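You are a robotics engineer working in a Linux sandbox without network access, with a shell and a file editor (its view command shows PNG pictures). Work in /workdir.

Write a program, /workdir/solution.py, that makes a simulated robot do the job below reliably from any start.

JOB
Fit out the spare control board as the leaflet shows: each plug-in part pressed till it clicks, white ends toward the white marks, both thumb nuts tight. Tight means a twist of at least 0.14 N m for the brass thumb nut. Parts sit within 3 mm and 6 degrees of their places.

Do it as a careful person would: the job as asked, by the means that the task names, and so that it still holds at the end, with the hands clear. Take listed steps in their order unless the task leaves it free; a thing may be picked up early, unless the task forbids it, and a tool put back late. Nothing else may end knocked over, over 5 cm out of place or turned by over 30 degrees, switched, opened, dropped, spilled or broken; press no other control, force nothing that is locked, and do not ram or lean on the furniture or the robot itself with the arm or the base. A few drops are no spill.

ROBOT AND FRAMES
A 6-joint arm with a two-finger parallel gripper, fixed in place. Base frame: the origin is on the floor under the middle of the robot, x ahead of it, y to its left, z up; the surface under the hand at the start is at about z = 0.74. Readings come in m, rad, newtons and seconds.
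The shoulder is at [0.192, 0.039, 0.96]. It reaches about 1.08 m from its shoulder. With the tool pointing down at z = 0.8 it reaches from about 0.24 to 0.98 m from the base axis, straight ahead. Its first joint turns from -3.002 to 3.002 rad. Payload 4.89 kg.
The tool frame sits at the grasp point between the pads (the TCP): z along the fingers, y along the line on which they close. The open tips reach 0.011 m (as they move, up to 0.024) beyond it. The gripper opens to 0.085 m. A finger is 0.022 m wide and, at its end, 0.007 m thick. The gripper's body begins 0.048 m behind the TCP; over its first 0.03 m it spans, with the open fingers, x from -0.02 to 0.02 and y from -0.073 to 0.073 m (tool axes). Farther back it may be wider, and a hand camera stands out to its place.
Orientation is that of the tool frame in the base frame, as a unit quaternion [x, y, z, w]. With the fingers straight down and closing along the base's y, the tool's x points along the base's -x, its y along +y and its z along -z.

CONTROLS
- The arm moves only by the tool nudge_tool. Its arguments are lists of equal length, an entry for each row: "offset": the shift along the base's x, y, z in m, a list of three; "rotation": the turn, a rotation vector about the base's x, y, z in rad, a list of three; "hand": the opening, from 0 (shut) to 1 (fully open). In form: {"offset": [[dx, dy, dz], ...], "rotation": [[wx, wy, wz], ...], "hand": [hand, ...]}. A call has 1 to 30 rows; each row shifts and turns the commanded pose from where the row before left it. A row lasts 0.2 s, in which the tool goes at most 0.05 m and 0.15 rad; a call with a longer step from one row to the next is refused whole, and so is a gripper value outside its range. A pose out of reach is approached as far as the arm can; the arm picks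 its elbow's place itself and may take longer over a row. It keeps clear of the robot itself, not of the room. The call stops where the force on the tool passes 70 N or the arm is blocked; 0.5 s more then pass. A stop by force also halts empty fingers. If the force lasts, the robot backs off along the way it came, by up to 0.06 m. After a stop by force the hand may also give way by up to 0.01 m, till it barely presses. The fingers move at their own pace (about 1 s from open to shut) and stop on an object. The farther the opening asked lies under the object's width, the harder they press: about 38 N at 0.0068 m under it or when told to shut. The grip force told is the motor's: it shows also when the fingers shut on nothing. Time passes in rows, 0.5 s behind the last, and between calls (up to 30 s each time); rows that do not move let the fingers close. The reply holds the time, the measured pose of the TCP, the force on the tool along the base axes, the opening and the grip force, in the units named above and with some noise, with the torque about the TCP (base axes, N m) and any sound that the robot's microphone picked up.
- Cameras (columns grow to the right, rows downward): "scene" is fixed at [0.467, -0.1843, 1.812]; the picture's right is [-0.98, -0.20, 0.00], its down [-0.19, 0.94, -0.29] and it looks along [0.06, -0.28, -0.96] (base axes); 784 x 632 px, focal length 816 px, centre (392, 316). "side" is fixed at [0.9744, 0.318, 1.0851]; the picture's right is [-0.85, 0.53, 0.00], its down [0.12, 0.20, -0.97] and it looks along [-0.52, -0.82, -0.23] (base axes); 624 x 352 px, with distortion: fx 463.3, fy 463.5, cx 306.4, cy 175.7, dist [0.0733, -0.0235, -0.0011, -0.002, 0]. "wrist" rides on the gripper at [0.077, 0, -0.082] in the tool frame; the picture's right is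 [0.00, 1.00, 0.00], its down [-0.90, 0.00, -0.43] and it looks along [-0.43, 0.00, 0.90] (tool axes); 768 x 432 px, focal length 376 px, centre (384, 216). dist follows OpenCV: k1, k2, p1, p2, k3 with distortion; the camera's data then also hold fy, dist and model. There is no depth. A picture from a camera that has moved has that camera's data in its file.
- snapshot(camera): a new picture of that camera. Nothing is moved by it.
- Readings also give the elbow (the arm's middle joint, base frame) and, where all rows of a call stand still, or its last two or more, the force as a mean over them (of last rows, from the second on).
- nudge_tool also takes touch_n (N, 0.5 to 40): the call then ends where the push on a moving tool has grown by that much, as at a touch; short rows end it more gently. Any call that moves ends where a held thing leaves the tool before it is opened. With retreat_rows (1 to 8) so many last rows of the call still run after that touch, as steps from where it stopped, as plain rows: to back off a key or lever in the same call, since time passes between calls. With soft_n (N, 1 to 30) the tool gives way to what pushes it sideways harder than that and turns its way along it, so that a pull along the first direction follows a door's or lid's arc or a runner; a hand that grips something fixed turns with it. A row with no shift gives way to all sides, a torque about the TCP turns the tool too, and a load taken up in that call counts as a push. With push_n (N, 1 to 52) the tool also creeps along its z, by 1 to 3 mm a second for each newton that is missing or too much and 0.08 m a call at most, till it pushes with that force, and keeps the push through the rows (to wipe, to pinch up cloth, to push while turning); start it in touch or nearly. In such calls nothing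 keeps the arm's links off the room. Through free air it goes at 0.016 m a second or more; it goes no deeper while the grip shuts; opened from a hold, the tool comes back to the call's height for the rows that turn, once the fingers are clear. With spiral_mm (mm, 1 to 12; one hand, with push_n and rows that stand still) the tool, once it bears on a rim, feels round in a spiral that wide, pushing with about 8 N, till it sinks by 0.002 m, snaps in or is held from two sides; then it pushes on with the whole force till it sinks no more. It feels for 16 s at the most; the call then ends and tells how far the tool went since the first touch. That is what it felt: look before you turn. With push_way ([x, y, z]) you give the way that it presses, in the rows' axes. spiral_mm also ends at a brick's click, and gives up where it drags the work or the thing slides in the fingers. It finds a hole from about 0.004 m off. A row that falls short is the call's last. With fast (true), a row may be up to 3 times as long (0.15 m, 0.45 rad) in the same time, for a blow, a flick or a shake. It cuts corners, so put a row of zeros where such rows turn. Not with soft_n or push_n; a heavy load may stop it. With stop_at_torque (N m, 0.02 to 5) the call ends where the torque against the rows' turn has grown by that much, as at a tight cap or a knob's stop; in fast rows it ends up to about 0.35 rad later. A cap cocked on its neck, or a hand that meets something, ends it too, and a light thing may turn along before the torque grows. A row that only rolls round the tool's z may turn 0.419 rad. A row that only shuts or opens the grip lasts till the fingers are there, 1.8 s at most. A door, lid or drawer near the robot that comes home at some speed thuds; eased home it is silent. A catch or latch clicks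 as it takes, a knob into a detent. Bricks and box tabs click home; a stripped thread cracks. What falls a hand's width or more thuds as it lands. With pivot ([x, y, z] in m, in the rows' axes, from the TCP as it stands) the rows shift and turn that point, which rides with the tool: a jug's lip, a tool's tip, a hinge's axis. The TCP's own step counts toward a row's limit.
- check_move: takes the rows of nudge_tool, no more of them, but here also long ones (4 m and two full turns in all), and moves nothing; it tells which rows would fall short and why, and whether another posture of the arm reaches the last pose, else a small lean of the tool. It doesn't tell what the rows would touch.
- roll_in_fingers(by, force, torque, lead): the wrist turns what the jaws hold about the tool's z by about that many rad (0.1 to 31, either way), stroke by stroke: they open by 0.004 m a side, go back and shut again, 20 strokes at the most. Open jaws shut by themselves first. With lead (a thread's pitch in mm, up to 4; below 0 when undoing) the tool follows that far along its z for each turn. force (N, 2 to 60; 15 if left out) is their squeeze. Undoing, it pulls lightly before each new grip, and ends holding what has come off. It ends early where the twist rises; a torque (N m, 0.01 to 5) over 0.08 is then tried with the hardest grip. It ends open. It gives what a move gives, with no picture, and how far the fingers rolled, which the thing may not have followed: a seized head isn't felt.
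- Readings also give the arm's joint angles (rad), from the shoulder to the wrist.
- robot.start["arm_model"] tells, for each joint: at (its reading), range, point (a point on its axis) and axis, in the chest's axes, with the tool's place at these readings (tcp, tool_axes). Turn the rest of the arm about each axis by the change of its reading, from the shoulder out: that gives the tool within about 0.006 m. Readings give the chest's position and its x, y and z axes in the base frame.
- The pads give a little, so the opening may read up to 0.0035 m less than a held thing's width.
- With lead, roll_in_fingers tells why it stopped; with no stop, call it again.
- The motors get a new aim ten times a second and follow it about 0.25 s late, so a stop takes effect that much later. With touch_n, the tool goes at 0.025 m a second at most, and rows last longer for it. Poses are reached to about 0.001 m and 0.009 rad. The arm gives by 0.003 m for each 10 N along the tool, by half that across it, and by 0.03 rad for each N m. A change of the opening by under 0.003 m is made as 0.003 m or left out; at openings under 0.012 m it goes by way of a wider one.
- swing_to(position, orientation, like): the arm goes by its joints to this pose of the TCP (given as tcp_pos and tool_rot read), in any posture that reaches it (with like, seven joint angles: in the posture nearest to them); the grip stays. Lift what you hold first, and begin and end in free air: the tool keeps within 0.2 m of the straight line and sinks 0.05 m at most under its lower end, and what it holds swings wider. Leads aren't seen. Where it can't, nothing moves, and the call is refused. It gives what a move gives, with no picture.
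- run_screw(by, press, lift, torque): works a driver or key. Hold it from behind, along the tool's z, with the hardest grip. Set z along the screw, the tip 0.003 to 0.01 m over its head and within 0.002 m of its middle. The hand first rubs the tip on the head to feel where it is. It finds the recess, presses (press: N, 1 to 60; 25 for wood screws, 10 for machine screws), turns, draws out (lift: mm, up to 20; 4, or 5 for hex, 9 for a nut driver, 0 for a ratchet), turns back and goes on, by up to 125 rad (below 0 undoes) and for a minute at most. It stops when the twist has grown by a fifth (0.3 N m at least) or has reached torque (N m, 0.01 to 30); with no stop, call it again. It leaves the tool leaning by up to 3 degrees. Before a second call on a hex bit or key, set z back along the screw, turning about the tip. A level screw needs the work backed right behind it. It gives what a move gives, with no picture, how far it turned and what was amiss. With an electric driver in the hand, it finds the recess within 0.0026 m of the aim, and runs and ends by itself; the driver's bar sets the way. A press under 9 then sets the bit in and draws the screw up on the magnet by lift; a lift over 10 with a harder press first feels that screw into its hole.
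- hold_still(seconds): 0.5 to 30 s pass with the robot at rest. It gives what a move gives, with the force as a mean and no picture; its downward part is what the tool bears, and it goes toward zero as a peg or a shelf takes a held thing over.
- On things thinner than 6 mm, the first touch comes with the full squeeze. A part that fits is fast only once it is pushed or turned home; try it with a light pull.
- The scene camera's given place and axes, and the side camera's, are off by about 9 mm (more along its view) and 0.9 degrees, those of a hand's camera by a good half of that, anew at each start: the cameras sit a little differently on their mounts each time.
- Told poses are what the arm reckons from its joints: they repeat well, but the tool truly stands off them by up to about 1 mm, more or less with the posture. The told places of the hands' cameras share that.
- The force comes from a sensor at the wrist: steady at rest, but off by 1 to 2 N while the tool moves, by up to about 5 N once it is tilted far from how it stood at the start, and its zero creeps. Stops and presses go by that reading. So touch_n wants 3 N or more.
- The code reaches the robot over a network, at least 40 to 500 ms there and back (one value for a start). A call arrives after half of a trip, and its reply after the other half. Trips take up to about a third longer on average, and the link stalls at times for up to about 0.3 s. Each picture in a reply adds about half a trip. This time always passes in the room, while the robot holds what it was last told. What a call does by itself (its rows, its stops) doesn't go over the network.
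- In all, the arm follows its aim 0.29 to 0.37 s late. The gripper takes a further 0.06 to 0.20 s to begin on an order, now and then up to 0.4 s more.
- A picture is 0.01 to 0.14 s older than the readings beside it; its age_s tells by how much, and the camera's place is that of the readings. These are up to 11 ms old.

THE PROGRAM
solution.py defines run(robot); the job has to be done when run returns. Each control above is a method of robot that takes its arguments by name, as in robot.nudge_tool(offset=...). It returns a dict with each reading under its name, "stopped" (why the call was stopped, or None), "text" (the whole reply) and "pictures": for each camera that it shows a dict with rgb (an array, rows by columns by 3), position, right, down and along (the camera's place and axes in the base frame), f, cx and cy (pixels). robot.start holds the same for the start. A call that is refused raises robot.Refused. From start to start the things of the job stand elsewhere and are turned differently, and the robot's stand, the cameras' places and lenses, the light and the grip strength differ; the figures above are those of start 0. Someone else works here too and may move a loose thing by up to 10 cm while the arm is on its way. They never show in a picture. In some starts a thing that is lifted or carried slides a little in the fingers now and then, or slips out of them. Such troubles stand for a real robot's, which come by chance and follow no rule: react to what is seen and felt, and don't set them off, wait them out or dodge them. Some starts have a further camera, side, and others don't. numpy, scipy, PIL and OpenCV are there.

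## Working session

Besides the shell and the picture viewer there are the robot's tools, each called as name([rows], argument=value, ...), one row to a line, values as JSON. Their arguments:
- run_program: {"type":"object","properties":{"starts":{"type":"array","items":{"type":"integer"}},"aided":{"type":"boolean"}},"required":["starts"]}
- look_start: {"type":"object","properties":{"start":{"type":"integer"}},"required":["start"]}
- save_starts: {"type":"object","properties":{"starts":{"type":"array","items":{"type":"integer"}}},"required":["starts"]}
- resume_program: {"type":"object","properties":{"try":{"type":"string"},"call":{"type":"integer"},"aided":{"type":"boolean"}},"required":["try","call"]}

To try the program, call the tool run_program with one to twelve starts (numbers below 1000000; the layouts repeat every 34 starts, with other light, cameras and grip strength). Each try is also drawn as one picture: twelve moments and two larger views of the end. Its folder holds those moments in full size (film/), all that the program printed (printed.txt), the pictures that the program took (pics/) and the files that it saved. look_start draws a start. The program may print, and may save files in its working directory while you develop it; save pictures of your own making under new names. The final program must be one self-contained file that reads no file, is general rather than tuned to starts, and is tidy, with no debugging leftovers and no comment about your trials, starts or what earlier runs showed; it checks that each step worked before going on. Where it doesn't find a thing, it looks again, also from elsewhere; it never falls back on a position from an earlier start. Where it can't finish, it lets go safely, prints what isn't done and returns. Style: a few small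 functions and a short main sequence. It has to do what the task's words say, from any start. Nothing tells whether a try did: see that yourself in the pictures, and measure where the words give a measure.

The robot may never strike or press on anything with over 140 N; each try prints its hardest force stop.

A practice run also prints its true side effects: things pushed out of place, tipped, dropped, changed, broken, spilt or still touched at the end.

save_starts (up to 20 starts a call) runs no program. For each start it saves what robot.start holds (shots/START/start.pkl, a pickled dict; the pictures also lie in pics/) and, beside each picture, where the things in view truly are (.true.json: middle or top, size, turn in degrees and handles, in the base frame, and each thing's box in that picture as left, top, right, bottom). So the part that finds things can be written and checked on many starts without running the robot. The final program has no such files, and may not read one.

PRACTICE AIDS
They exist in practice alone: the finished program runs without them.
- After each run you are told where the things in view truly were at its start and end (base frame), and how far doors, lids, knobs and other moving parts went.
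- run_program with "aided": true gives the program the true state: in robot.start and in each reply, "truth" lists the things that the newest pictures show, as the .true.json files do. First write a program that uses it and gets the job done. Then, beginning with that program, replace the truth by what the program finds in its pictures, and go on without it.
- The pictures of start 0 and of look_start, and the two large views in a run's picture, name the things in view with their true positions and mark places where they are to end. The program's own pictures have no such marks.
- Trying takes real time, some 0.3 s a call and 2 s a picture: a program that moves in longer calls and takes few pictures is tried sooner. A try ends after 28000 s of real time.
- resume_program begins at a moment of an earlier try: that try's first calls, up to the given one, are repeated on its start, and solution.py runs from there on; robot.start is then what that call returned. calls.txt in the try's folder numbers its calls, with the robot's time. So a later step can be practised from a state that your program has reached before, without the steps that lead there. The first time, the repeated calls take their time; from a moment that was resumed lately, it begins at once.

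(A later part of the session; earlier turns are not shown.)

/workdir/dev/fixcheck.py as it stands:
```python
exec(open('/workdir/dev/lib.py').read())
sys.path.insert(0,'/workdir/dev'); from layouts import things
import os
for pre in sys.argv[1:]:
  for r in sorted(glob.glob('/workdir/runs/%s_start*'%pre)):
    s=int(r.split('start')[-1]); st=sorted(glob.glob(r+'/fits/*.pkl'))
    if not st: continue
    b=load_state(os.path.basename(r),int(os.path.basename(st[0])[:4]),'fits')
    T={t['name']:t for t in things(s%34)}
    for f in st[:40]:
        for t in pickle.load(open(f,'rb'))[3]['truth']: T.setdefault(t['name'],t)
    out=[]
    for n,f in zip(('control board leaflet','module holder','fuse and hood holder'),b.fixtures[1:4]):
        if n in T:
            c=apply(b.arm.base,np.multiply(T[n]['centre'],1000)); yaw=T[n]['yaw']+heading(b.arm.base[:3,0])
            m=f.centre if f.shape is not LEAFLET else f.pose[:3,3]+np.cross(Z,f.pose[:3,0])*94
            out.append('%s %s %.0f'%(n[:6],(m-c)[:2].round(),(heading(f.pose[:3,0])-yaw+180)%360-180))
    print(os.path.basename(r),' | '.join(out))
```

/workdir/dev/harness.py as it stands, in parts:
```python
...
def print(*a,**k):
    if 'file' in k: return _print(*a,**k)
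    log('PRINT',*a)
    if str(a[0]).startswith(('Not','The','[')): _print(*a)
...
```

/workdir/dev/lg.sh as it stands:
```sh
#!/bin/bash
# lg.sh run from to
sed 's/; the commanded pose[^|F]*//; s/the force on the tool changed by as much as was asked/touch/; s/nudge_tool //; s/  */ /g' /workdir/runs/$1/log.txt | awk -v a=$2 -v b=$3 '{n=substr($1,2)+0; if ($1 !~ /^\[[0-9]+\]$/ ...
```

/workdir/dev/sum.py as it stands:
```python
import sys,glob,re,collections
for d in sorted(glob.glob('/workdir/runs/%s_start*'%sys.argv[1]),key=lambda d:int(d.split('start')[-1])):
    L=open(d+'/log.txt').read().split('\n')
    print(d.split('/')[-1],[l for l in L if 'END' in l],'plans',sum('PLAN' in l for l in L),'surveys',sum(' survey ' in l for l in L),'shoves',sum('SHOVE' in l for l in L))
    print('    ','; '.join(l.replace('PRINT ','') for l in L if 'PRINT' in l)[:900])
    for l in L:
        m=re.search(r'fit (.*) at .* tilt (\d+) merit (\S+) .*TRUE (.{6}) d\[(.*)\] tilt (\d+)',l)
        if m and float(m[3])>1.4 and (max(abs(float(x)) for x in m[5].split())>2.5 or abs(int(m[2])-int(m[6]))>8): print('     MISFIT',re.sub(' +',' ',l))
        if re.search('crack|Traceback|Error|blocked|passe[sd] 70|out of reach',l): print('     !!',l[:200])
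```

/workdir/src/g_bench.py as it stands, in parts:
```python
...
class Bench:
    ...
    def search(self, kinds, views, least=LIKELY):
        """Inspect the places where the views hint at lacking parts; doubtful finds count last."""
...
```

run_program(starts=[22,25,28,29,31,32], aided=true)

```text
start 22: the program ran to its end; ended at 1913 s after 738 calls; force stops 0; side effects: none; picture: runs/029_start22/film.png
truly, at the start (base frame, m): vented hood middle [0.481, 0.053, 0.767], turned -16.0 degrees; stepper driver middle [0.843, 0.543, 0.748], turned -147.0 degrees; stepper driver middle [0.426, 0.361, 0.748], turned -112.0 degrees; stepper driver middle [0.661, 0.639, 0.748], turned -109.0 degrees; stepper driver middle [0.514, 0.441, 0.748], turned 158.0 degrees; processor module middle [0.338, 0.462, 0.748], turned -37.0 degrees; orange relay middle [0.413, 0.275, 0.748], turned 75.0 degrees; orange relay middle [0.732, 0.424, 0.748], turned 109.0 degrees; red fuse middle [0.735, 0.223, 0.742], turned -169.0 degrees; blue fuse middle [0.437, -0.056, 0.742], turned 32.0 degrees; yellow fuse middle [0.74, 0.179, 0.742], turned -80.0 degrees; brass thumb nut middle [0.632, 0.327, 0.762], turned -140.0 degrees; brass thumb nut middle [0.41, 0.22, 0.747], turned 171.0 degrees; fuse and hood holder middle [0.489, 0.081, 0.756], turned -106.0 degrees; bar towel middle [0.743, -0.212, 0.76], its own corners [[0.703, -0.095, 0.741], [0.785, -0.171, 0.741], [0.737, -0.301, 0.741], [0.626, -0.248, 0.743]], 27% lying open
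truly, at the end (base frame, m): vented hood middle [0.649, 0.29, 0.789], turned -90.0 degrees; stepper driver middle [0.649, 0.233, 0.768], turned -90.0 degrees; stepper driver middle [0.649, 0.309, 0.768], turned -89.0 degrees; stepper driver middle [0.649, 0.271, 0.768], turned -90.0 degrees; stepper driver middle [0.649, 0.347, 0.768], turned -90.0 degrees; processor module middle [0.573, 0.37, 0.763], turned -90.0 degrees; orange relay middle [0.573, 0.272, 0.769], turned 90.0 degrees; orange relay middle [0.573, 0.312, 0.769], turned 90.0 degrees; red fuse middle [0.573, 0.234, 0.764], turned -90.0 degrees; blue fuse middle [0.573, 0.207, 0.764], turned -89.0 degrees; yellow fuse middle [0.573, 0.18, 0.764], turned -90.0 degrees; brass thumb nut middle [0.649, 0.195, 0.803], turned -28.0 degrees; brass thumb nut middle [0.649, 0.385, 0.803], turned 165.0 degrees; fuse and hood holder middle [0.489, 0.081, 0.756], turned -106.0 degrees; control board leaflet middle [0.876, 0.29, 0.873], turned -90.0 degrees; module holder middle [0.602, 0.53, 0.747], turned -90.0 degrees
truly, parts that move: light switch rocker turns from -7 (shut) to 7 (open) degrees: 7 at the start, 7 to 7 on the way, 7 at the end
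The board is fitted out.

start 25: the program ran to its end; ended at 2326 s after 998 calls; force stops 0; side effects: none; picture: runs/029_start25/film.png
truly, at the start (base frame, m): vented hood middle [0.594, 0.426, 0.767], turned 44.0 degrees; stepper driver middle [0.379, 0.793, 0.748], turned -146.0 degrees; stepper driver middle [0.298, 0.516, 0.748], turned 108.0 degrees; stepper driver middle [0.294, 0.968, 0.748], turned 173.0 degrees; stepper driver middle [0.307, 0.882, 0.748], turned 179.0 degrees; processor module middle [0.07, 0.504, 0.748], turned 132.0 degrees; orange relay middle [0.414, 0.732, 0.748], turned 99.0 degrees; orange relay middle [0.174, 0.582, 0.748], turned -23.0 degrees; red fuse middle [0.344, 0.365, 0.742], turned 2.0 degrees; blue fuse middle [0.56, 0.57, 0.742], turned -33.0 degrees; yellow fuse middle [0.5, 0.714, 0.742], turned 17.0 degrees; brass thumb nut middle [0.249, 0.607, 0.747], turned -119.0 degrees; brass thumb nut middle [0.281, 0.58, 0.747], turned -155.0 degrees
truly, at the end (base frame, m): vented hood middle [0.594, 0.426, 0.767], turned 44.0 degrees; stepper driver middle [0.382, 0.677, 0.768], turned -45.0 degrees; stepper driver middle [0.355, 0.704, 0.768], turned -45.0 degrees; stepper driver middle [0.287, 1.041, 0.748], turned 148.0 degrees; stepper driver middle [0.409, 0.65, 0.768], turned -45.0 degrees; processor module middle [0.285, 0.666, 0.764], turned -45.0 degrees; orange relay middle [0.354, 0.597, 0.769], turned 135.0 degrees; orange relay middle [0.326, 0.626, 0.769], turned 135.0 degrees; red fuse middle [0.381, 0.571, 0.764], turned -45.0 degrees; blue fuse middle [0.4, 0.552, 0.764], turned -45.0 degrees; yellow fuse middle [0.419, 0.533, 0.764], turned -45.0 degrees; brass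 thumb nut middle [0.249, 0.607, 0.747], turned -119.0 degrees; brass thumb nut middle [0.281, 0.58, 0.747], turned -155.0 degrees; fuse and hood holder middle [0.574, 0.446, 0.756], turned -46.0 degrees; control board leaflet middle [0.556, 0.824, 0.873], turned -45.0 degrees; module holder middle [0.192, 0.8, 0.747], turned -45.0 degrees
truly, parts that move: light switch rocker turns from -7 (shut) to 7 (open) degrees: 7 at the start, 7 to 7 on the way, 7 at the end; door lever turns from 0 (shut) to 40 (open) degrees: -0 at the start, -0 to -0 on the way, -0 at the end
Not done: stepper driver, hood, thumb nut, thumb nut

start 28: the program ran to its end; ended at 2119 s after 874 calls; force stops 0; side effects: none; picture: runs/029_start28/film.png
truly, at the start (base frame, m): vented hood middle [0.602, 0.068, 0.767], turned -17.0 degrees; stepper driver middle [0.55, 0.748, 0.748], turned -146.0 degrees; stepper driver middle [0.398, 0.36, 0.748], turned -122.0 degrees; stepper driver middle [0.7, 0.723, 0.748], turned 109.0 degrees; stepper driver middle [0.453, 0.436, 0.748], turned 10.0 degrees; processor module middle [0.363, 0.535, 0.748], turned 101.0 degrees; orange relay middle [0.641, 0.734, 0.748], turned 173.0 degrees; orange relay middle [0.426, 0.692, 0.748], turned -99.0 degrees; red fuse middle [0.504, 0.281, 0.742], turned 157.0 degrees; blue fuse middle [0.446, 0.155, 0.742], turned -178.0 degrees; yellow fuse middle [0.49, 0.481, 0.742], turned 90.0 degrees; brass thumb nut middle [0.459, 0.227, 0.747], turned 155.0 degrees; brass thumb nut middle [0.719, 0.287, 0.747], turned 109.0 degrees; fuse and hood holder middle [0.611, 0.095, 0.756], turned -107.0 degrees
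truly, at the end (base frame, m): vented hood middle [0.649, 0.339, 0.789], turned 90.0 degrees; stepper driver middle [0.649, 0.283, 0.768], turned -90.0 degrees; stepper driver middle [0.649, 0.397, 0.768], turned -90.0 degrees; stepper driver middle [0.649, 0.321, 0.768], turned -90.0 degrees; stepper driver middle [0.649, 0.359, 0.768], turned -90.0 degrees; processor module middle [0.573, 0.42, 0.764], turned -90.0 degrees; orange relay middle [0.573, 0.322, 0.769], turned 90.0 degrees; orange relay middle [0.573, 0.362, 0.769], turned 90.0 degrees; red fuse middle [0.573, 0.284, 0.764], turned 90.0 degrees; blue fuse middle [0.573, 0.257, 0.764], turned -90.0 degrees; yellow fuse middle [0.573, 0.23, 0.764], turned -90.0 degrees; brass thumb nut middle [0.649, 0.245, 0.803], turned -47.0 degrees; brass thumb nut middle [0.649, 0.435, 0.803], turned 10.0 degrees; fuse and hood holder middle [0.611, 0.095, 0.756], turned -107.0 degrees; control board leaflet middle [0.859, 0.352, 0.873], turned -90.0 degrees; module holder middle [0.602, 0.58, 0.747], turned -90.0 degrees
truly, parts that move: light switch rocker turns from -7 (shut) to 7 (open) degrees: 7 at the start, 7 to 7 on the way, 7 at the end
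The board is fitted out.

start 29: the program ran to its end; ended at 2014 s after 812 calls; force stops 0; side effects: none; picture: runs/029_start29/film.png
truly, at the start (base frame, m): vented hood middle [0.595, 0.043, 0.767], turned -1.0 degrees; stepper driver middle [0.678, 0.696, 0.748], turned 48.0 degrees; stepper driver middle [0.403, 0.588, 0.748], turned 116.0 degrees; stepper driver middle [0.74, 0.44, 0.748], turned -165.0 degrees; stepper driver middle [0.582, 0.695, 0.748], turned 9.0 degrees; processor module middle [0.294, 0.429, 0.748], turned 174.0 degrees; orange relay middle [0.353, 0.405, 0.748], turned 118.0 degrees; orange relay middle [0.707, 0.647, 0.748], turned -173.0 degrees; red fuse middle [0.644, -0.038, 0.742], turned 103.0 degrees; blue fuse middle [0.802, 0.053, 0.742], turned -35.0 degrees; yellow fuse middle [0.603, 0.205, 0.752], turned -90.0 degrees; brass thumb nut middle [0.417, 0.142, 0.747], turned -21.0 degrees; brass thumb nut middle [0.474, 0.333, 0.747], turned 32.0 degrees
truly, at the end (base frame, m): vented hood middle [0.649, 0.34, 0.789], turned -90.0 degrees; stepper driver middle [0.649, 0.32, 0.768], turned -90.0 degrees; stepper driver middle [0.649, 0.397, 0.768], turned -90.0 degrees; stepper driver middle [0.649, 0.359, 0.768], turned -90.0 degrees; stepper driver middle [0.649, 0.283, 0.768], turned -90.0 degrees; processor module middle [0.573, 0.42, 0.763], turned -90.0 degrees; orange relay middle [0.573, 0.361, 0.769], turned 90.0 degrees; orange relay middle [0.573, 0.322, 0.769], turned 90.0 degrees; red fuse middle [0.573, 0.284, 0.764], turned -90.0 degrees; blue fuse middle [0.573, 0.257, 0.764], turned -90.0 degrees; yellow fuse middle [0.573, 0.23, 0.764], turned -90.0 degrees; brass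 thumb nut middle [0.649, 0.245, 0.803], turned -94.0 degrees; brass thumb nut middle [0.649, 0.435, 0.803], turned 160.0 degrees; fuse and hood holder middle [0.595, 0.072, 0.756], turned -91.0 degrees; control board leaflet middle [0.876, 0.34, 0.873], turned -90.0 degrees; module holder middle [0.602, 0.58, 0.747], turned -90.0 degrees
truly, parts that move: light switch rocker turns from -7 (shut) to 7 (open) degrees: 7 at the start, 7 to 7 on the way, 7 at the end
The board is fitted out.

start 31: the program ran to its end; ended at 2390 s after 975 calls; force stops 0; side effects: none; picture: runs/029_start31/film.png
truly, at the start (base frame, m): vented hood middle [0.596, 0.02, 0.767], turned 0.0 degrees; stepper driver middle [0.73, 0.401, 0.748], turned 17.0 degrees; stepper driver middle [0.763, 0.565, 0.748], turned -81.0 degrees; stepper driver middle [0.715, 0.449, 0.748], turned -86.0 degrees; stepper driver middle [0.507, 0.383, 0.748], turned -179.0 degrees; processor module middle [0.736, 0.343, 0.748], turned 27.0 degrees; orange relay middle [0.705, 0.25, 0.753], turned -11.0 degrees; orange relay middle [0.455, 0.417, 0.748], turned -154.0 degrees; red fuse middle [0.725, 0.17, 0.742], turned -62.0 degrees; blue fuse middle [0.46, 0.228, 0.742], turned -154.0 degrees; yellow fuse middle [0.482, -0.084, 0.742], turned 127.0 degrees; brass thumb nut middle [0.61, 0.203, 0.759], turned -81.0 degrees; brass thumb nut middle [0.493, 0.345, 0.747], turned 105.0 degrees; module holder middle [0.602, 0.53, 0.747], turned -90.0 degrees
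truly, at the end (base frame, m): vented hood middle [0.649, 0.29, 0.789], turned 90.0 degrees; stepper driver middle [0.649, 0.309, 0.768], turned -90.0 degrees; stepper driver middle [0.649, 0.233, 0.768], turned -89.0 degrees; stepper driver middle [0.649, 0.271, 0.768], turned -90.0 degrees; stepper driver middle [0.649, 0.347, 0.768], turned -90.0 degrees; processor module middle [0.573, 0.37, 0.763], turned -90.0 degrees; orange relay middle [0.573, 0.272, 0.769], turned -90.0 degrees; orange relay middle [0.573, 0.312, 0.769], turned 90.0 degrees; red fuse middle [0.573, 0.234, 0.764], turned -90.0 degrees; blue fuse middle [0.573, 0.207, 0.764], turned -90.0 degrees; yellow fuse middle [0.573, 0.18, 0.764], turned -90.0 degrees; brass thumb nut middle [0.649, 0.195, 0.803], turned -162.0 degrees; brass thumb nut middle [0.649, 0.385, 0.803], turned -168.0 degrees; fuse and hood holder middle [0.596, 0.049, 0.756], turned -90.0 degrees; control board leaflet middle [0.876, 0.29, 0.873], turned -90.0 degrees; module holder middle [0.602, 0.53, 0.747], turned -90.0 degrees
truly, parts that move: light switch rocker turns from -7 (shut) to 7 (open) degrees: 7 at the start, 7 to 7 on the way, 7 at the end
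The board is fitted out.

start 32: the program ran to its end; ended at 1893 s after 762 calls; force stops 0; side effects: none; picture: runs/029_start32/film.png
truly, at the start (base frame, m): vented hood middle [0.566, 0.515, 0.767], turned 55.0 degrees; stepper driver middle [0.059, 0.713, 0.748], turned -117.0 degrees; stepper driver middle [0.347, 0.902, 0.748], turned 151.0 degrees; stepper driver middle [0.165, 0.995, 0.748], turned 18.0 degrees; stepper driver middle [0.063, 0.917, 0.748], turned 102.0 degrees; processor module middle [0.295, 0.592, 0.748], turned 180.0 degrees; orange relay middle [0.189, 0.606, 0.748], turned 8.0 degrees; orange relay middle [0.129, 0.634, 0.748], turned 102.0 degrees; red fuse middle [0.495, 0.742, 0.742], turned 156.0 degrees; blue fuse middle [0.351, 0.47, 0.742], turned -21.0 degrees; yellow fuse middle [0.296, 0.522, 0.742], turned -132.0 degrees; brass thumb nut middle [0.391, 0.667, 0.759], turned -149.0 degrees; brass thumb nut middle [0.479, 0.638, 0.759], turned 59.0 degrees; module holder middle [0.192, 0.871, 0.747], turned -45.0 degrees
truly, at the end (base frame, m): vented hood middle [0.395, 0.735, 0.789], turned -45.0 degrees; stepper driver middle [0.355, 0.775, 0.768], turned -46.0 degrees; stepper driver middle [0.409, 0.721, 0.768], turned -45.0 degrees; stepper driver middle [0.436, 0.694, 0.768], turned -46.0 degrees; stepper driver middle [0.382, 0.748, 0.768], turned -45.0 degrees; processor module middle [0.285, 0.737, 0.764], turned -45.0 degrees; orange relay middle [0.326, 0.697, 0.769], turned 135.0 degrees; orange relay middle [0.354, 0.668, 0.769], turned 135.0 degrees; red fuse middle [0.381, 0.641, 0.764], turned -45.0 degrees; blue fuse middle [0.401, 0.622, 0.764], turned -45.0 degrees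; yellow fuse middle [0.42, 0.603, 0.764], turned -45.0 degrees; brass thumb nut middle [0.462, 0.668, 0.803], turned -66.0 degrees; brass thumb nut middle [0.328, 0.802, 0.803], turned 98.0 degrees; fuse and hood holder middle [0.542, 0.532, 0.756], turned -35.0 degrees; control board leaflet middle [0.57, 0.877, 0.873], turned -47.0 degrees; module holder middle [0.192, 0.871, 0.747], turned -45.0 degrees
truly, parts that move: light switch rocker turns from -7 (shut) to 7 (open) degrees: 7 at the start, 7 to 7 on the way, 7 at the end
The board is fitted out.
```

```bash
cd /workdir; python3 dev/sum.py 029 | cut -c1-700 | head -40; python3 dev/fixcheck.py 029; grep -n "SHOVE\|NONE" runs/029_start25/log.txt | head -30 | cut -c1-160
```

```text
029_start22 ['[738] END cpu 138 real 935 rss 643'] plans 28 surveys 2 shoves 2
     [415] relay: it does not lie where it did; [645] hood: it caught on a stud; [738] The board is fitted out.
     MISFIT [60] fit hood at [ 240.2 -114.6 27.8] tilt 0 merit 2.87 off 13 TRUE vented d[ -3. -11.2 -0.2] tilt 0
029_start25 ['[998] END cpu 232 real 1079 rss 665'] plans 44 surveys 2 shoves 24
     [289] stepper driver: it did not click; [439] stepper driver: it does not lie where it did; [454] stepper driver: it does not lie where it did; [468] stepper driver: it does not lie where it did; [482] stepper driver: it does not lie where it did; [497] stepper driver: it does not lie where it did; [529] stepper driver: it does not lie where it did; [544] stepper driver: it does not lie where it did; [559] stepper driver: it does not lie where it did; [574] stepper driver: it does not lie where it did; [588] stepper driver: it does not lie where it did; [603] stepper driver: it does not lie where it did; [618] stepper driver: it does not lie where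 it did; [632] stepper driver: it does n
029_start28 ['[874] END cpu 160 real 1015 rss 696'] plans 33 surveys 4 shoves 8
     [456] red fuse: it was lost on the way; [573] yellow fuse: it was lost on the way; [633] yellow fuse: it does not lie where it did; [874] The board is fitted out.
029_start29 ['[812] END cpu 153 real 967 rss 719'] plans 31 surveys 2 shoves 4
     [149] stepper driver: it was lost on the way; [343] stepper driver: it was lost on the way; [812] The board is fitted out.
029_start31 ['[975] END cpu 164 real 1107 rss 655'] plans 34 surveys 8 shoves 0
     [258] stepper driver: it was lost on the way; [353] stepper driver: it has slid in the fingers; [394] stepper driver: it was lost on the way; [445] stepper driver: it was lost on the way; [535] relay: it was lost on the way; [631] relay: it was lost on the way; [905] thumb nut: it was lost on the way; [975] The board is fitted out.
029_start32 ['[762] END cpu 145 real 933 rss 651'] plans 32 surveys 1 shoves 3
     [762] The board is fitted out.
029_start22 contro [-0. -2.] -0 | module [-0. -0.] -0 | fuse a [-1.  0.] -0
029_start25 contro [ 1. -2.] -0 | module [ 1. -1.] -0 | fuse a [-0. -1.] 0
029_start28 contro [ 0. -1.] 0 | module [-0.  1.] -0 | fuse a [-1.  1.] 0
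029_start29 contro [ 0. -2.] -0 | module [-0. -1.] -0 | fuse a [-1.  0.] 0
029_start31 contro [-0. -0.] 0 | module [0. 1.] 0 | fuse a [-0. -0.] -0
029_start32 contro [-1. -1.] -0 | module [-1. -0.] -0 | fuse a [-2.  1.] -0
112:[388] PLAN stepper driver [-287.1  185.9    8.4] NONE
113:[388] SHOVE stepper driver [-287.1  185.9    8.4] ('+21', array([-29.7,  29.7]), 0, False)
117:[403] PLAN stepper driver [-297.4  202.3    8.4] NONE
118:[403] SHOVE stepper driver [-297.4  202.3    8.4] ('+29', array([-29.7,  29.7]), 0, False)
121:[419] PLAN stepper driver [-322.7  227.5    8.4] NONE
122:[419] SHOVE stepper driver [-322.7  227.5    8.4] ('+40', array([-21. ,  36.4]), 0, False)
125:[433] PLAN stepper driver [-348.2  245.4    8.4] NONE
126:[433] SHOVE stepper driver [-348.2  245.4    8.4] ('-44', array([ 11. , -19.1]), 0, True)
130:[448] PLAN stepper driver [-347.6  243.3    8.4] NONE
131:[448] SHOVE stepper driver [-347.6  243.3    8.4] ('+44', array([ 15.6, -15.6]), 0, True)
135:[463] PLAN stepper driver [-347.7  243.3    8.4] NONE
136:[463] SHOVE stepper driver [-347.7  243.3    8.4] ('-45', array([22.,  0.]), 0, True)
140:[476] PLAN stepper driver [-346.6  245.5    8.4] NONE
141:[476] SHOVE stepper driver [-346.6  245.5    8.4] ('+44', array([ 15.6, -15.6]), 0, True)
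145:[491] PLAN stepper driver [-346.5  243.2    8.4] NONE
146:[491] SHOVE stepper driver [-346.5  243.2    8.4] ('+45', array([21.3, -5.7]), 0, True)
150:[506] PLAN stepper driver [-345.1  243.5    8.4] NONE
151:[506] SHOVE stepper driver [-345.1  243.5    8.4] ('+44', array([21.3,  5.7]), 0, True)
155:[523] PLAN stepper driver [-326.5  252.2    8.4] NONE
156:[523] SHOVE stepper driver [-326.5  252.2    8.4] ('-44', array([  5.7, -21.3]), 0, True)
160:[538] PLAN stepper driver [-322.8  250.2    8.4] NONE
161:[538] SHOVE stepper driver [-322.8  250.2    8.4] ('+45', array([ -5.7, -21.3]), 0, True)
165:[553] PLAN stepper driver [-324.1  247.7    8.4] NONE
166:[553] SHOVE stepper driver [-324.1  247.7    8.4] ('+43', array([ -5.7, -21.3]), 0, True)
170:[568] PLAN stepper driver [-323.4  249.5    8.4] NONE
171:[568] SHOVE stepper driver [-323.4  249.5    8.4] ('-44', array([ -5.7, -21.3]), 0, True)
175:[582] PLAN stepper driver [-325.   247.9    8.4] NONE
176:[582] SHOVE stepper driver [-325.   247.9    8.4] ('+42', array([-11. , -19.1]), 0, True)
180:[597] PLAN stepper driver [-325.   247.9    8.4] NONE
181:[597] SHOVE stepper driver [-325.   247.9    8.4] ('+44', array([ -5.7, -21.3]), 0, True)
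```

```bash
cd /workdir; dev/lg.sh 029_start25 385 465; dev/lg.sh 029_start25 505 530; for s in 22 28 29 32; do grep -A4 "SHOVE" runs/029_start$s/log.txt | grep -v close_in | sed 's/  */ /g' | cut -c1-150 | grep "SHOVE\|touch\|PRINT"; done
```

```text
[388] track 0.4 shift [ 0.2 -0.3 0.1] TRUE steppe d[-0.4 1.3 0.4] tilt 1
[388] PLAN stepper driver [-287.1 185.9 8.4] NONE
[388] SHOVE stepper driver [-287.1 185.9 8.4] ('+21', array([-29.7, 29.7]), 0, False)
[393] close_in True miss [ 0.2 0.1 -0.1] 0.4 deg
[394] stopped in row 9: touch F [-0.5 -0.3 -0.3] w 0.0
[403] fit stepper driver at [-297.4 202.3 8.4] tilt 95 merit 3.93 off 3 TRUE steppe d[-1.2 -0.2 -0.3] tilt 90
[403] PLAN stepper driver [-297.4 202.3 8.4] NONE
[403] SHOVE stepper driver [-297.4 202.3 8.4] ('+29', array([-29.7, 29.7]), 0, False)
[409] close_in True miss [-0.4 -0.2 0.3] 0.4 deg
[419] fit stepper driver at [-322.7 227.5 8.4] tilt 96 merit 3.83 off 7 TRUE steppe d[-1.3 0.1 -0.3] tilt 90
[419] PLAN stepper driver [-322.7 227.5 8.4] NONE
[419] SHOVE stepper driver [-322.7 227.5 8.4] ('+40', array([-21. , 36.4]), 0, False)
[424] close_in True miss [-0.1 0.7 -0.2] 0.8 deg
[433] fit stepper driver at [-348.2 245.4 8.4] tilt 96 merit 3.38 off 6 TRUE steppe d[-1.3 -0.7 -0.3] tilt 90
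[433] PLAN stepper driver [-348.2 245.4 8.4] NONE
[433] SHOVE stepper driver [-348.2 245.4 8.4] ('-44', array([ 11. , -19.1]), 0, True)
[438] close_in True miss [ 0.8 0.6 -0.3] 0.3 deg
[439] PRINT stepper driver: it does not lie where it did
[448] fit stepper driver at [-347.6 243.3 8.4] tilt 96 merit 4.14 off 7 TRUE steppe d[-1.1 0.6 -0.3] tilt 96
[448] PLAN stepper driver [-347.6 243.3 8.4] NONE
[448] SHOVE stepper driver [-347.6 243.3 8.4] ('+44', array([ 15.6, -15.6]), 0, True)
[453] close_in True miss [ 0.2 -0.3 0. ] 0.4 deg
[454] PRINT stepper driver: it does not lie where it did
[463] fit stepper driver at [-347.7 243.3 8.4] tilt 96 merit 4.18 off 6 TRUE steppe d[-1.1 0.6 -0.3] tilt 96
[463] PLAN stepper driver [-347.7 243.3 8.4] NONE
[463] SHOVE stepper driver [-347.7 243.3 8.4] ('-45', array([22., 0.]), 0, True)
[506] fit stepper driver at [-345.1 243.5 8.4] tilt 96 merit 4.13 off 7 TRUE steppe d[-0.8 0.4 -0.3] tilt 96
[506] PLAN stepper driver [-345.1 243.5 8.4] NONE
[506] SHOVE stepper driver [-345.1 243.5 8.4] ('+44', array([21.3, 5.7]), 0, True)
[511] close_in True miss [0.1 0. 0.1] 0.1 deg
[512] stopped in row 7: touch F [-0.7 -0.8 -0.1] w 0.0
[523] fit stepper driver at [-326.5 252.2 8.4] tilt 96 merit 3.84 off 5 TRUE steppe d[-1.7 -0.5 -0.2] tilt 90
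[523] PLAN stepper driver [-326.5 252.2 8.4] NONE
[523] SHOVE stepper driver [-326.5 252.2 8.4] ('-44', array([ 5.7, -21.3]), 0, True)
[528] close_in True miss [0.1 0.3 0. ] 0.1 deg
[529] PRINT stepper driver: it does not lie where it did
[281] SHOVE stepper driver [-253.1 236.5 8.4] ('-31', array([-35.4, -35.4]), 0, False)
[296] SHOVE stepper driver [-254.1 228.4 8.4] ('-43', array([-45., 0.]), 0, False)
[582] SHOVE yellow fuse [ 99.4 -36.8 19.4] ('+40', array([ -0., -50.]), 60, False)
[611] SHOVE yellow fuse [100.8 -42.9 19.2] ('-9', array([ -0., -40.]), 0, True)
[617] nudge_tool stopped in row 7: touch F [ 1. -0.9 0.4] w 0.0
[628] SHOVE yellow fuse [ 97.6 -48.3 18.6] ('+19', array([ 10.4, -38.6]), 0, True)
[633] PRINT yellow fuse: it does not lie where it did
[642] SHOVE yellow fuse [ 97.2 -47.8 18.6] ('+5', array([ 10.4, -38.6]), 0, True)
[647] nudge_tool stopped in row 7: touch F [ 1.1 -0.9 0.1] w 0.0
[678] SHOVE yellow fuse [ 97. -49.6 18.5] ('+2', array([ 10.4, -38.6]), 0, True)
[683] nudge_tool stopped in row 7: touch F [ 0.8 -0.3 1. ] w 0.0
[694] SHOVE yellow fuse [ 98.1 -53.8 15.1] ('+7', array([-28.3, -28.3]), 0, True)
[699] nudge_tool stopped in row 7: touch F [ 0.9 -1.8 -0.2] w 0.0
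[701] nudge_tool stopped in row 4: touch F [ 0.9 -0.5 0.3] w 0.0
[709] SHOVE yellow fuse [ 95.5 -56.4 14.8] ('+0', array([ -0., -40.]), 0, True)
[714] nudge_tool stopped in row 7: touch F [ 0.7 -1. 0.6] w 0.0
[716] nudge_tool stopped in row 5: touch F [ 0.2 -1.7 2.6] w 0.0
[724] SHOVE yellow fuse [ 95.2 -60.1 14.2] ('+0', array([-34.6, -20. ]), 0, True)
[729] nudge_tool stopped in row 7: touch F [ 0.5 -0.4 0.5] w 0.0
[731] nudge_tool stopped in row 4: touch F [ 0.6 -0.3 2.5] w 0.0
[466] SHOVE relay [-306.8 99.9 7.8] ('+6', array([-34.6, -20. ]), 0, True)
[471] nudge_tool stopped in row 7: touch F [0.6 0.1 0.3] w 0.0
[547] SHOVE red fuse [377.9 37. 2.2] ('-28', array([-20. , 34.6]), 0, True)
[552] nudge_tool stopped in row 7: touch F [ 1.1 -0.8 0.5] w 0.0
[562] SHOVE red fuse [376.8 40.7 2.2] ('+29', array([-21.3, 5.7]), 0, True)
[567] nudge_tool stopped in row 7: touch F [ 0.8 -1.6 0.8] w 0.0
[579] SHOVE red fuse [375.9 41.1 2.2] ('+53', array([-20. , -34.6]), 0, True)
[584] nudge_tool stopped in row 7: touch F [ 1.8 -1.4 0.8] w 0.0
[288] SHOVE stepper driver [-153.7 125.2 8.4] ('+21', array([ 40.6, -10.9]), 0, False)
[368] SHOVE stepper driver [-347.5 60.7 8.4] ('+23', array([ 10.9, -40.6]), 60, False)
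[383] SHOVE stepper driver [-352.5 30.8 6.1] ('+29', array([ 10.9, -40.6]), 60, False)
```

```bash
cd /workdir; cat > dev/shovelog.py <<'E'
import glob,re,sys,numpy as np
for pre in sys.argv[1:]:
  for f in sorted(glob.glob('/workdir/runs/%s_start*/log.txt'%pre)):
    cur=None
    for l in open(f):
        m=re.search(r'\[(\d+)\] SHOVE (.*) \[(.*?)\] \(\'(.*?)\', array\(\[(.*?)\]\), (\d+), (\w+)',l)
        if m: cur=m; notes=[]
        elif cur:
            if 'touch' in l: notes.append('T'+re.search(r'row (\d+)',l)[1])
            if 'PRINT' in l: notes.append('FAIL')
            k=re.search(r'fit .* at \[(.*?)\]',l)
            if k:
                a,b=(np.array(x.split(),float) for x in (cur[3],k[1])); w=np.array(cur[5].split(','),float)
                print(f.split('/')[-2],cur[1],cur[2][:8],a.round(),'drag' if cur[7]=='True' else 'push',cur[4],cur[6],'len %.0f went %.0f'%(np.linalg.norm(w),(b-a)[:2]@w/np.linalg.norm(w)),*notes); cur=None
E
python3 dev/shovelog.py 025 026 027 029 | grep -v "027_start22\|029_start25.*drag.*FAIL"
```

```text
025_start24 755 blue fus [151.  27.   3.] drag +0 0 len 40 went -0 T4 T3
025_start24 771 blue fus [150.  27.   2.] drag +0 0 len 40 went -0 T5 T3
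025_start24 787 blue fus [151.  27.   2.] drag +0 0 len 40 went -0 T4 T2
025_start24 803 blue fus [150.  27.   3.] drag +0 0 len 40 went 0 T4 T2
025_start24 819 blue fus [150.  27.   3.] drag +0 0 len 40 went 0 T4
025_start24 835 blue fus [151.  27.   2.] drag +0 0 len 40 went 39 T7
026_start20 578 blue fus [136.  81.  10.] push +0 0 len 42 went 2 T2
026_start20 593 blue fus [142.  83.   8.] push -15 0 len 45 went 22
026_start30 361 stepper  [-250.  277.    8.] push +45 60 len 27 went 16
026_start30 376 stepper  [-264.  284.    8.] push +45 0 len 42 went 0 FAIL
026_start30 385 stepper  [-265.  284.    8.] push +45 60 len 42 went 39
026_start30 399 stepper  [-304.  276.    8.] push -45 0 len 32 went 26
026_start30 414 stepper  [-322.  257.    8.] push -29 60 len 27 went 24
026_start30 429 stepper  [-317.  234.    6.] push +29 60 len 50 went 23
026_start30 799 yellow f [ -30. -200.    2.] push +0 60 len 42 went 31
027_start0 454 red fuse [167.  37.   2.] drag +0 0 len 10 went 10 T7
027_start13 476 blue fus [144. -68.   2.] drag +0 0 len 40 went 39 T7
027_start15 333 stepper  [-165.  -77.    8.] push +29 60 len 42 went 29
027_start25 445 stepper  [-238.  230.    8.] push -29 0 len 12 went 7
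027_start26 532 yellow f [140. -51.   9.] push +45 0 len 42 went 6
029_start22 281 stepper  [-253.  236.    8.] push -31 0 len 50 went 6
029_start22 296 stepper  [-254.  228.    8.] push -43 0 len 45 went 32
029_start25 388 stepper  [-287.  186.    8.] push +21 0 len 42 went 19 T9
029_start25 403 stepper  [-297.  202.    8.] push +29 0 len 42 went 36
029_start25 419 stepper  [-323.  228.    8.] push +40 0 len 42 went 28
029_start25 506 stepper  [-345.  244.    8.] drag +44 0 len 22 went 20 T7
029_start25 655 stepper  [-323.  244.    8.] push -39 0 len 24 went 18
029_start25 671 stepper  [-340.  235.    8.] push +40 0 len 24 went 19
029_start25 687 stepper  [-325.  247.    8.] drag +45 0 len 22 went 3 T7
029_start25 704 stepper  [-326.  244.    8.] push +41 0 len 24 went 17
029_start25 720 stepper  [-342.  236.    8.] drag -44 0 len 22 went -0 T7
029_start28 582 yellow f [ 99. -37.  19.] push +40 60 len 50 went 6
029_start28 611 yellow f [101. -43.  19.] drag -9 0 len 40 went 5 T7
029_start28 628 yellow f [ 98. -48.  19.] drag +19 0 len 40 went -1 FAIL
029_start28 642 yellow f [ 97. -48.  19.] drag +5 0 len 40 went 3 T7
029_start28 678 yellow f [ 97. -50.  18.] drag +2 0 len 40 went 4 T7
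029_start28 694 yellow f [ 98. -54.  15.] drag +7 0 len 40 went 4 T7 T4
029_start28 709 yellow f [ 96. -56.  15.] drag +0 0 len 40 went 4 T7 T5
029_start28 724 yellow f [ 95. -60.  14.] drag +0 0 len 40 went 1 T7 T4
029_start29 466 relay [-307.  100.    8.] drag +6 0 len 40 went 32 T7
029_start29 547 red fuse [378.  37.   2.] drag -28 0 len 40 went 4 T7
029_start29 562 red fuse [377.  41.   2.] drag +29 0 len 22 went 1 T7
029_start29 579 red fuse [376.  41.   2.] drag +53 0 len 40 went 2 T7
029_start32 288 stepper  [-154.  125.    8.] push +21 0 len 42 went 33
029_start32 368 stepper  [-348.   61.    8.] push +23 60 len 42 went 28
029_start32 383 stepper  [-352.   31.    6.] push +29 60 len 42 went 27
```

```bash
cd /workdir; ls; wc -l src/*.py; cat dev/stub.py; ls dev; nproc
```

```text
__pycache__
dev
mont.py
pics
runs
shots
solution.py
src
start0
tmp
   82 src/a_geometry.py
  189 src/b_models.py
  269 src/c_vision.py
  214 src/d_arm.py
  164 src/e_look.py
  113 src/f_parts.py
  142 src/g_bench.py
  157 src/h_plan.py
  254 src/i_work.py
 1584 total
import sys; sys.path.insert(0,'/workdir/dev')
import harness
def run(robot):
    if robot.start['t']>1: return harness.resume(open('/workdir/dev/resume.txt').read().strip())(robot)
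    harness.run(robot)
__pycache__
ba.py
boards.pkl
cal.pkl
cal4.pkl
collect.py
dims.py
ed.py
fit2.py
fit3.py
fitboard.py
fitparts.py
fix.pkl
fixcheck.py
fuse.sh
h0.py
h1.py
harness.py
hood4.pkl
kin.py
layouts.py
lg.sh
lib.py
merits.py
parts.pkl
rect.py
resume.txt
shovelog.py
shoves.py
spread.py
stub.py
sum.py
t1.py
t10.py
t11.py
t12.py
t13.py
t14.py
t15.py
t16.py
t17.py
t2.py
t3.py
t4.py
t5.py
t6.py
t7.py
t8.py
t9.py
2
```

```bash
cd /workdir; cat src/h_plan.py
```

```text
# ---------------------------------------------------------------- choosing grips

Move = namedtuple("Move", "hand width opening goal release to_seat")
Stroke = namedtuple("Stroke", "start end opening on_top")
CLEARANCES = ((4, 0, 4), (5, 1, 1.2), (8, 2, 0.4), (12, 3, 0))
REGRASP = 1.5


def way_out(hands):
    """The steepest way up along which the fingers slide off what they hold."""
    across = hands[..., :3, 1]
    return unit(Z - across * across[..., 2:])


def hold_costs(arm, kind, places, ground, clearances=CLEARANCES, allowed=True, ample=0.5):
    """For each place of a part and each grip: what holding it there costs, infinity where the hand
    does not fit or reach, and how far the jaws can open there."""
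    grips, widths, poorness = kind.grips
    costs, openings = np.full((2, len(places), len(grips)), np.inf)
    down, across = places[:, 2, :3] @ grips[:, :3, 2].T, places[:, 2, :3] @ grips[:, :3, 1].T
    place, grip = np.nonzero((down < -0.3) & (abs(across) < 0.8) & allowed)
    hands = places[place] @ grips[grip]
    live = apply(hands, np.array([[-11, 0, 21], [11, 0, 21], [97, 0, -62]]))[..., 2].min(1) > -3
    slack = live - 0.5
    for height in (0, 50):
        slack[live] = np.minimum(slack[live], arm.slack(shift(z=height) @ hands[live], ground))
        live = slack > 0
    strain = poorness[grip] + (lean(hands) / 75) ** 2 + 0.5 * ramp(slack, 0.15, 0)
    for width in set(widths):
        left = np.flatnonzero(live & (widths[grip] == width))
        for extra, margin, penalty in clearances:
            room = np.minimum(*(ground.room(hands[left], width + more, margin) for more in (0, extra)))
            slanted = np.flatnonzero(abs(hands[left, 2, 1]) > 0.15)
            lifted = pose(place=20 * way_out(hands[left[slanted]])) @ hands[left[slanted]]
            room[slanted] = np.minimum(room[slanted], ground.room(lifted, width + extra, margin))
            left, room = left[room > 0.3], room[room > 0.3]
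            cost = penalty + strain[left] + ample * ramp(room, 2, 0.3)
            better = cost < costs[place[left], grip[left]]
            cells = place[left[better]], grip[left[better]]
            costs[cells], openings[cells] = cost[better], width + extra
    return costs, openings


def seat_costs(arm, kind, seats, ground):
    """As hold_costs, for pressing a part home, which wants a firm and upright hold."""
    grips, _, poorness = kind.grips
    square = (lean(grips) < 1) & (norm(grips[:, :2, 3], axis=1) < 0.5)
    costs, openings = hold_costs(arm, kind, seats, ground, CLEARANCES, square if kind.on_posts else lean(grips) < 45, 1.5)
    return costs + poorness + (lean(grips) / 30) ** 2, openings


def openness(arm, places, ground):
    """How free of other things the places are, how handy for the arm and how far from the table's edges."""
    reach = norm(places[:, :2] - arm.base[:2, 3], axis=1)
    clear = sum(ground.under(places, margin) == 0 for margin in (25, 40, 60, 80, 110))
    awkward = np.interp(reach, [380, 520, 740, 900, 1200], [6, 0, 0, 5, 9])
    return clear - awkward - 8 * ramp(abs(places[:, 0]), 350, 450) - 8 * ramp(places[:, 1], -280, -360)


def stations(arm, part, ground, attitudes):
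    """The part on an open patch of table, in each of the attitudes and facing each way."""
    spots = lattice(np.arange(-350, 400, 10), np.arange(-280, -100, 10), [0])
    detour = norm(spots, axis=1) + norm(spots - part.centre, axis=1)
    spot = spots[(openness(arm, spots, ground) - detour / 300).argmax()]
    turns = (spin(Z, np.arange(0, 360, 30))[:, None] @ attitudes).reshape(-1, 4, 4)
    return grounded(part.shape, centred(part.shape, turns, spot))


def plan_move(arm, part, seat, ground, shy):
    """The first move on the cheapest way to the seat, through regrasps on the table where needed;
    with no seat, a move onto the table. Shyness varies the choice when a move has gone wrong."""
    kind = part.kind
    grips, widths, _ = kind.grips
    starts, goals = part.pose @ kind.alike, (kind.seats[0] if seat is None else seat) @ kind.alike
    now, openings = hold_costs(arm, kind, starts, ground)
    now = now + shy * RANDOM.uniform(size=now.shape)
    final, releases = seat_costs(arm, kind, goals, ground)
    direct = final.min(0)
    if seat is None or (now + direct).min() > REGRASP:
        halts = stations(arm, part, ground, kind.rests)
        there, widest = hold_costs(arm, kind, halts, ground, CLEARANCES[-1:])
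        onward = np.minimum(direct, 50)
        for _ in range(3):
            through = there + REGRASP + (there + onward).min(1, initial=60)[:, None]
            onward = np.minimum(onward, through.min(0))
        final, releases = np.r_[final + (np.inf if seat is None else 0), through], np.r_[releases, widest]
        goals = np.r_[goals, halts]
    total = now + final.min(0)
    start, grip = np.unravel_index(total.argmin(), total.shape)
    goal = final[:, grip].argmin()
    if np.isinf(total[start, grip]):
        return None
    return Move(starts[start] @ grips[grip], widths[grip], openings[start, grip], goals[goal] @ grips[grip],
                releases[goal, grip], goal < len(starts))


def handy_attitudes(arm, part, ground):
    """Some of the attitudes in which the shut fingers get to the part's top, mostly upright ones."""
    bearing, slant, yaw = RANDOM.uniform(0, [360, 60, 360], (8000, 3)).T
    attitudes = spin(Z, bearing) @ spin(Y, slant) @ hand_down(yaw)
    top = np.r_[part.centre[:2], max(ground.under(part.centre, 15), 2 * part.centre[2] - ground.under(part.centre)) + 3]
    hands = pose(place=top) @ attitudes @ shift(z=-finger_tip(0) - 10)
    usable = arm.reaches(hands, ground) & (ground.room(hands, 0, 2) > 0)
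    return attitudes[usable][np.argsort((slant * RANDOM.uniform(size=len(slant)) ** 2)[usable])[:100]]


def pushing_stroke(arm, part, ground, attitudes, way, length):
    """The best stroke of a finger that pushes the part that far along the way, or None."""
    own, best = Ground([part]), (-np.inf, None)
    behind = ((part.centre - apply(part.pose, part.shape.corners)) @ way).max()
    which, aside, back = lattice(range(len(attitudes)), (-6, 0, 6), (2, 5, 10)).T
    for opening, half_thickness, finger in ((0, 7.5, 0), (60, 3.75, 33.75)):
        hands = attitudes[which]
        lead = abs(way @ hands[:, :3, :2]) @ [11, half_thickness] + back
        hands[:, :3, 3] = (part.centre - np.outer(behind + lead, way) + np.outer(aside, np.cross(Z, way))
                           - hands[:, :3, :3] @ [0, finger, finger_tip(opening)])
        strokes = pose(place=np.multiply.outer(np.outer(np.linspace(0, 1, 6), length + back), way)) @ hands
        strokes[..., 2, 3] += 1.5 - ground.room(strokes, opening, 2).min(0)
        touching = pose(place=np.outer(back + 6, way)) @ strokes[0]
        bite = -own.gap(touching, hand_points(opening)[0], 0)
        usable = (bite > 2.5) & (own.room(strokes[0], opening, 1) > 0) & arm.reaches(strokes, ground).all(0)
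        merit = np.minimum(bite, 8) - abs(aside) / 3 - lean(hands) / 20 - back / 5 + RANDOM.uniform(size=len(bite))
        merit[~usable] = -np.inf
        if merit.max() > best[0]:
            best = merit.max(), Stroke(*strokes[[0, -1], merit.argmax()], opening, False)
    return best[1]


def dragging_stroke(arm, part, ground, attitudes, way, length):
    """The best stroke of the shut fingers that drags the part along by its top, or None."""
    which, x, y = lattice(range(len(attitudes)), *[np.arange(-6, 7, 3)] * 2).T
    lowest = shift(*(np.clip(-20 * attitudes[which, 2, :2], -1, 1) * [11, 7.5]).T, finger_tip(0))
    hands = pose(place=part.centre) @ shift(x, y) @ attitudes[which] @ inv(lowest)
    hands[:, 2, 3] -= Ground([part]).gap(hands, hand_points(0)[0], 0)
    strokes = pose(place=np.outer(np.linspace(0, length, 6), way)[:, None]) @ hands
    room = ground.room(strokes, 0, 2).min(0)
    merit = np.minimum(room, 4) - np.hypot(x, y) / 3 - lean(hands) / 20 + RANDOM.uniform(size=len(room))
    usable = np.flatnonzero((room > 1.5) & arm.reaches(strokes, ground).all(0))
    return Stroke(*strokes[[0, -1], usable[merit[usable].argmax()]], 0, True) if len(usable) else None


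def plan_shove(arm, part, ground):
    """A finger stroke that brings the part toward where it is easier to grip, or None."""
    bearing, lengths = lattice(np.arange(0, 360, 15), (10, 22, 40)).T
    ways = spin(Z, bearing)[:, :3, 0]
    trails = pose(place=np.multiply.outer(np.linspace(0, 1, 10), ways * lengths[:, None])) @ part.pose
    gaps = ground.gap(trails, part.shape.edge_samples[0], 0)
    free = np.flatnonzero(gaps.min(0) > min(gaps[0, 0], 0) - 1.5)
    ends = trails[-1, free]
    merit = (openness(arm, apply(ends, part.shape.centre[None])[:, 0], ground) + lengths[free] / 40
             - hold_costs(arm, part.kind, ends, ground)[0].min(1, initial=8) + RANDOM.uniform(size=len(free)))
    attitudes = handy_attitudes(arm, part, ground)
    strokes = (stroke(arm, part, ground, attitudes, ways[i], lengths[i]) for i in free[np.argsort(-merit)]
               for stroke in (pushing_stroke, dragging_stroke))
    return next(filter(None, strokes), None) if len(attitudes) else None
```

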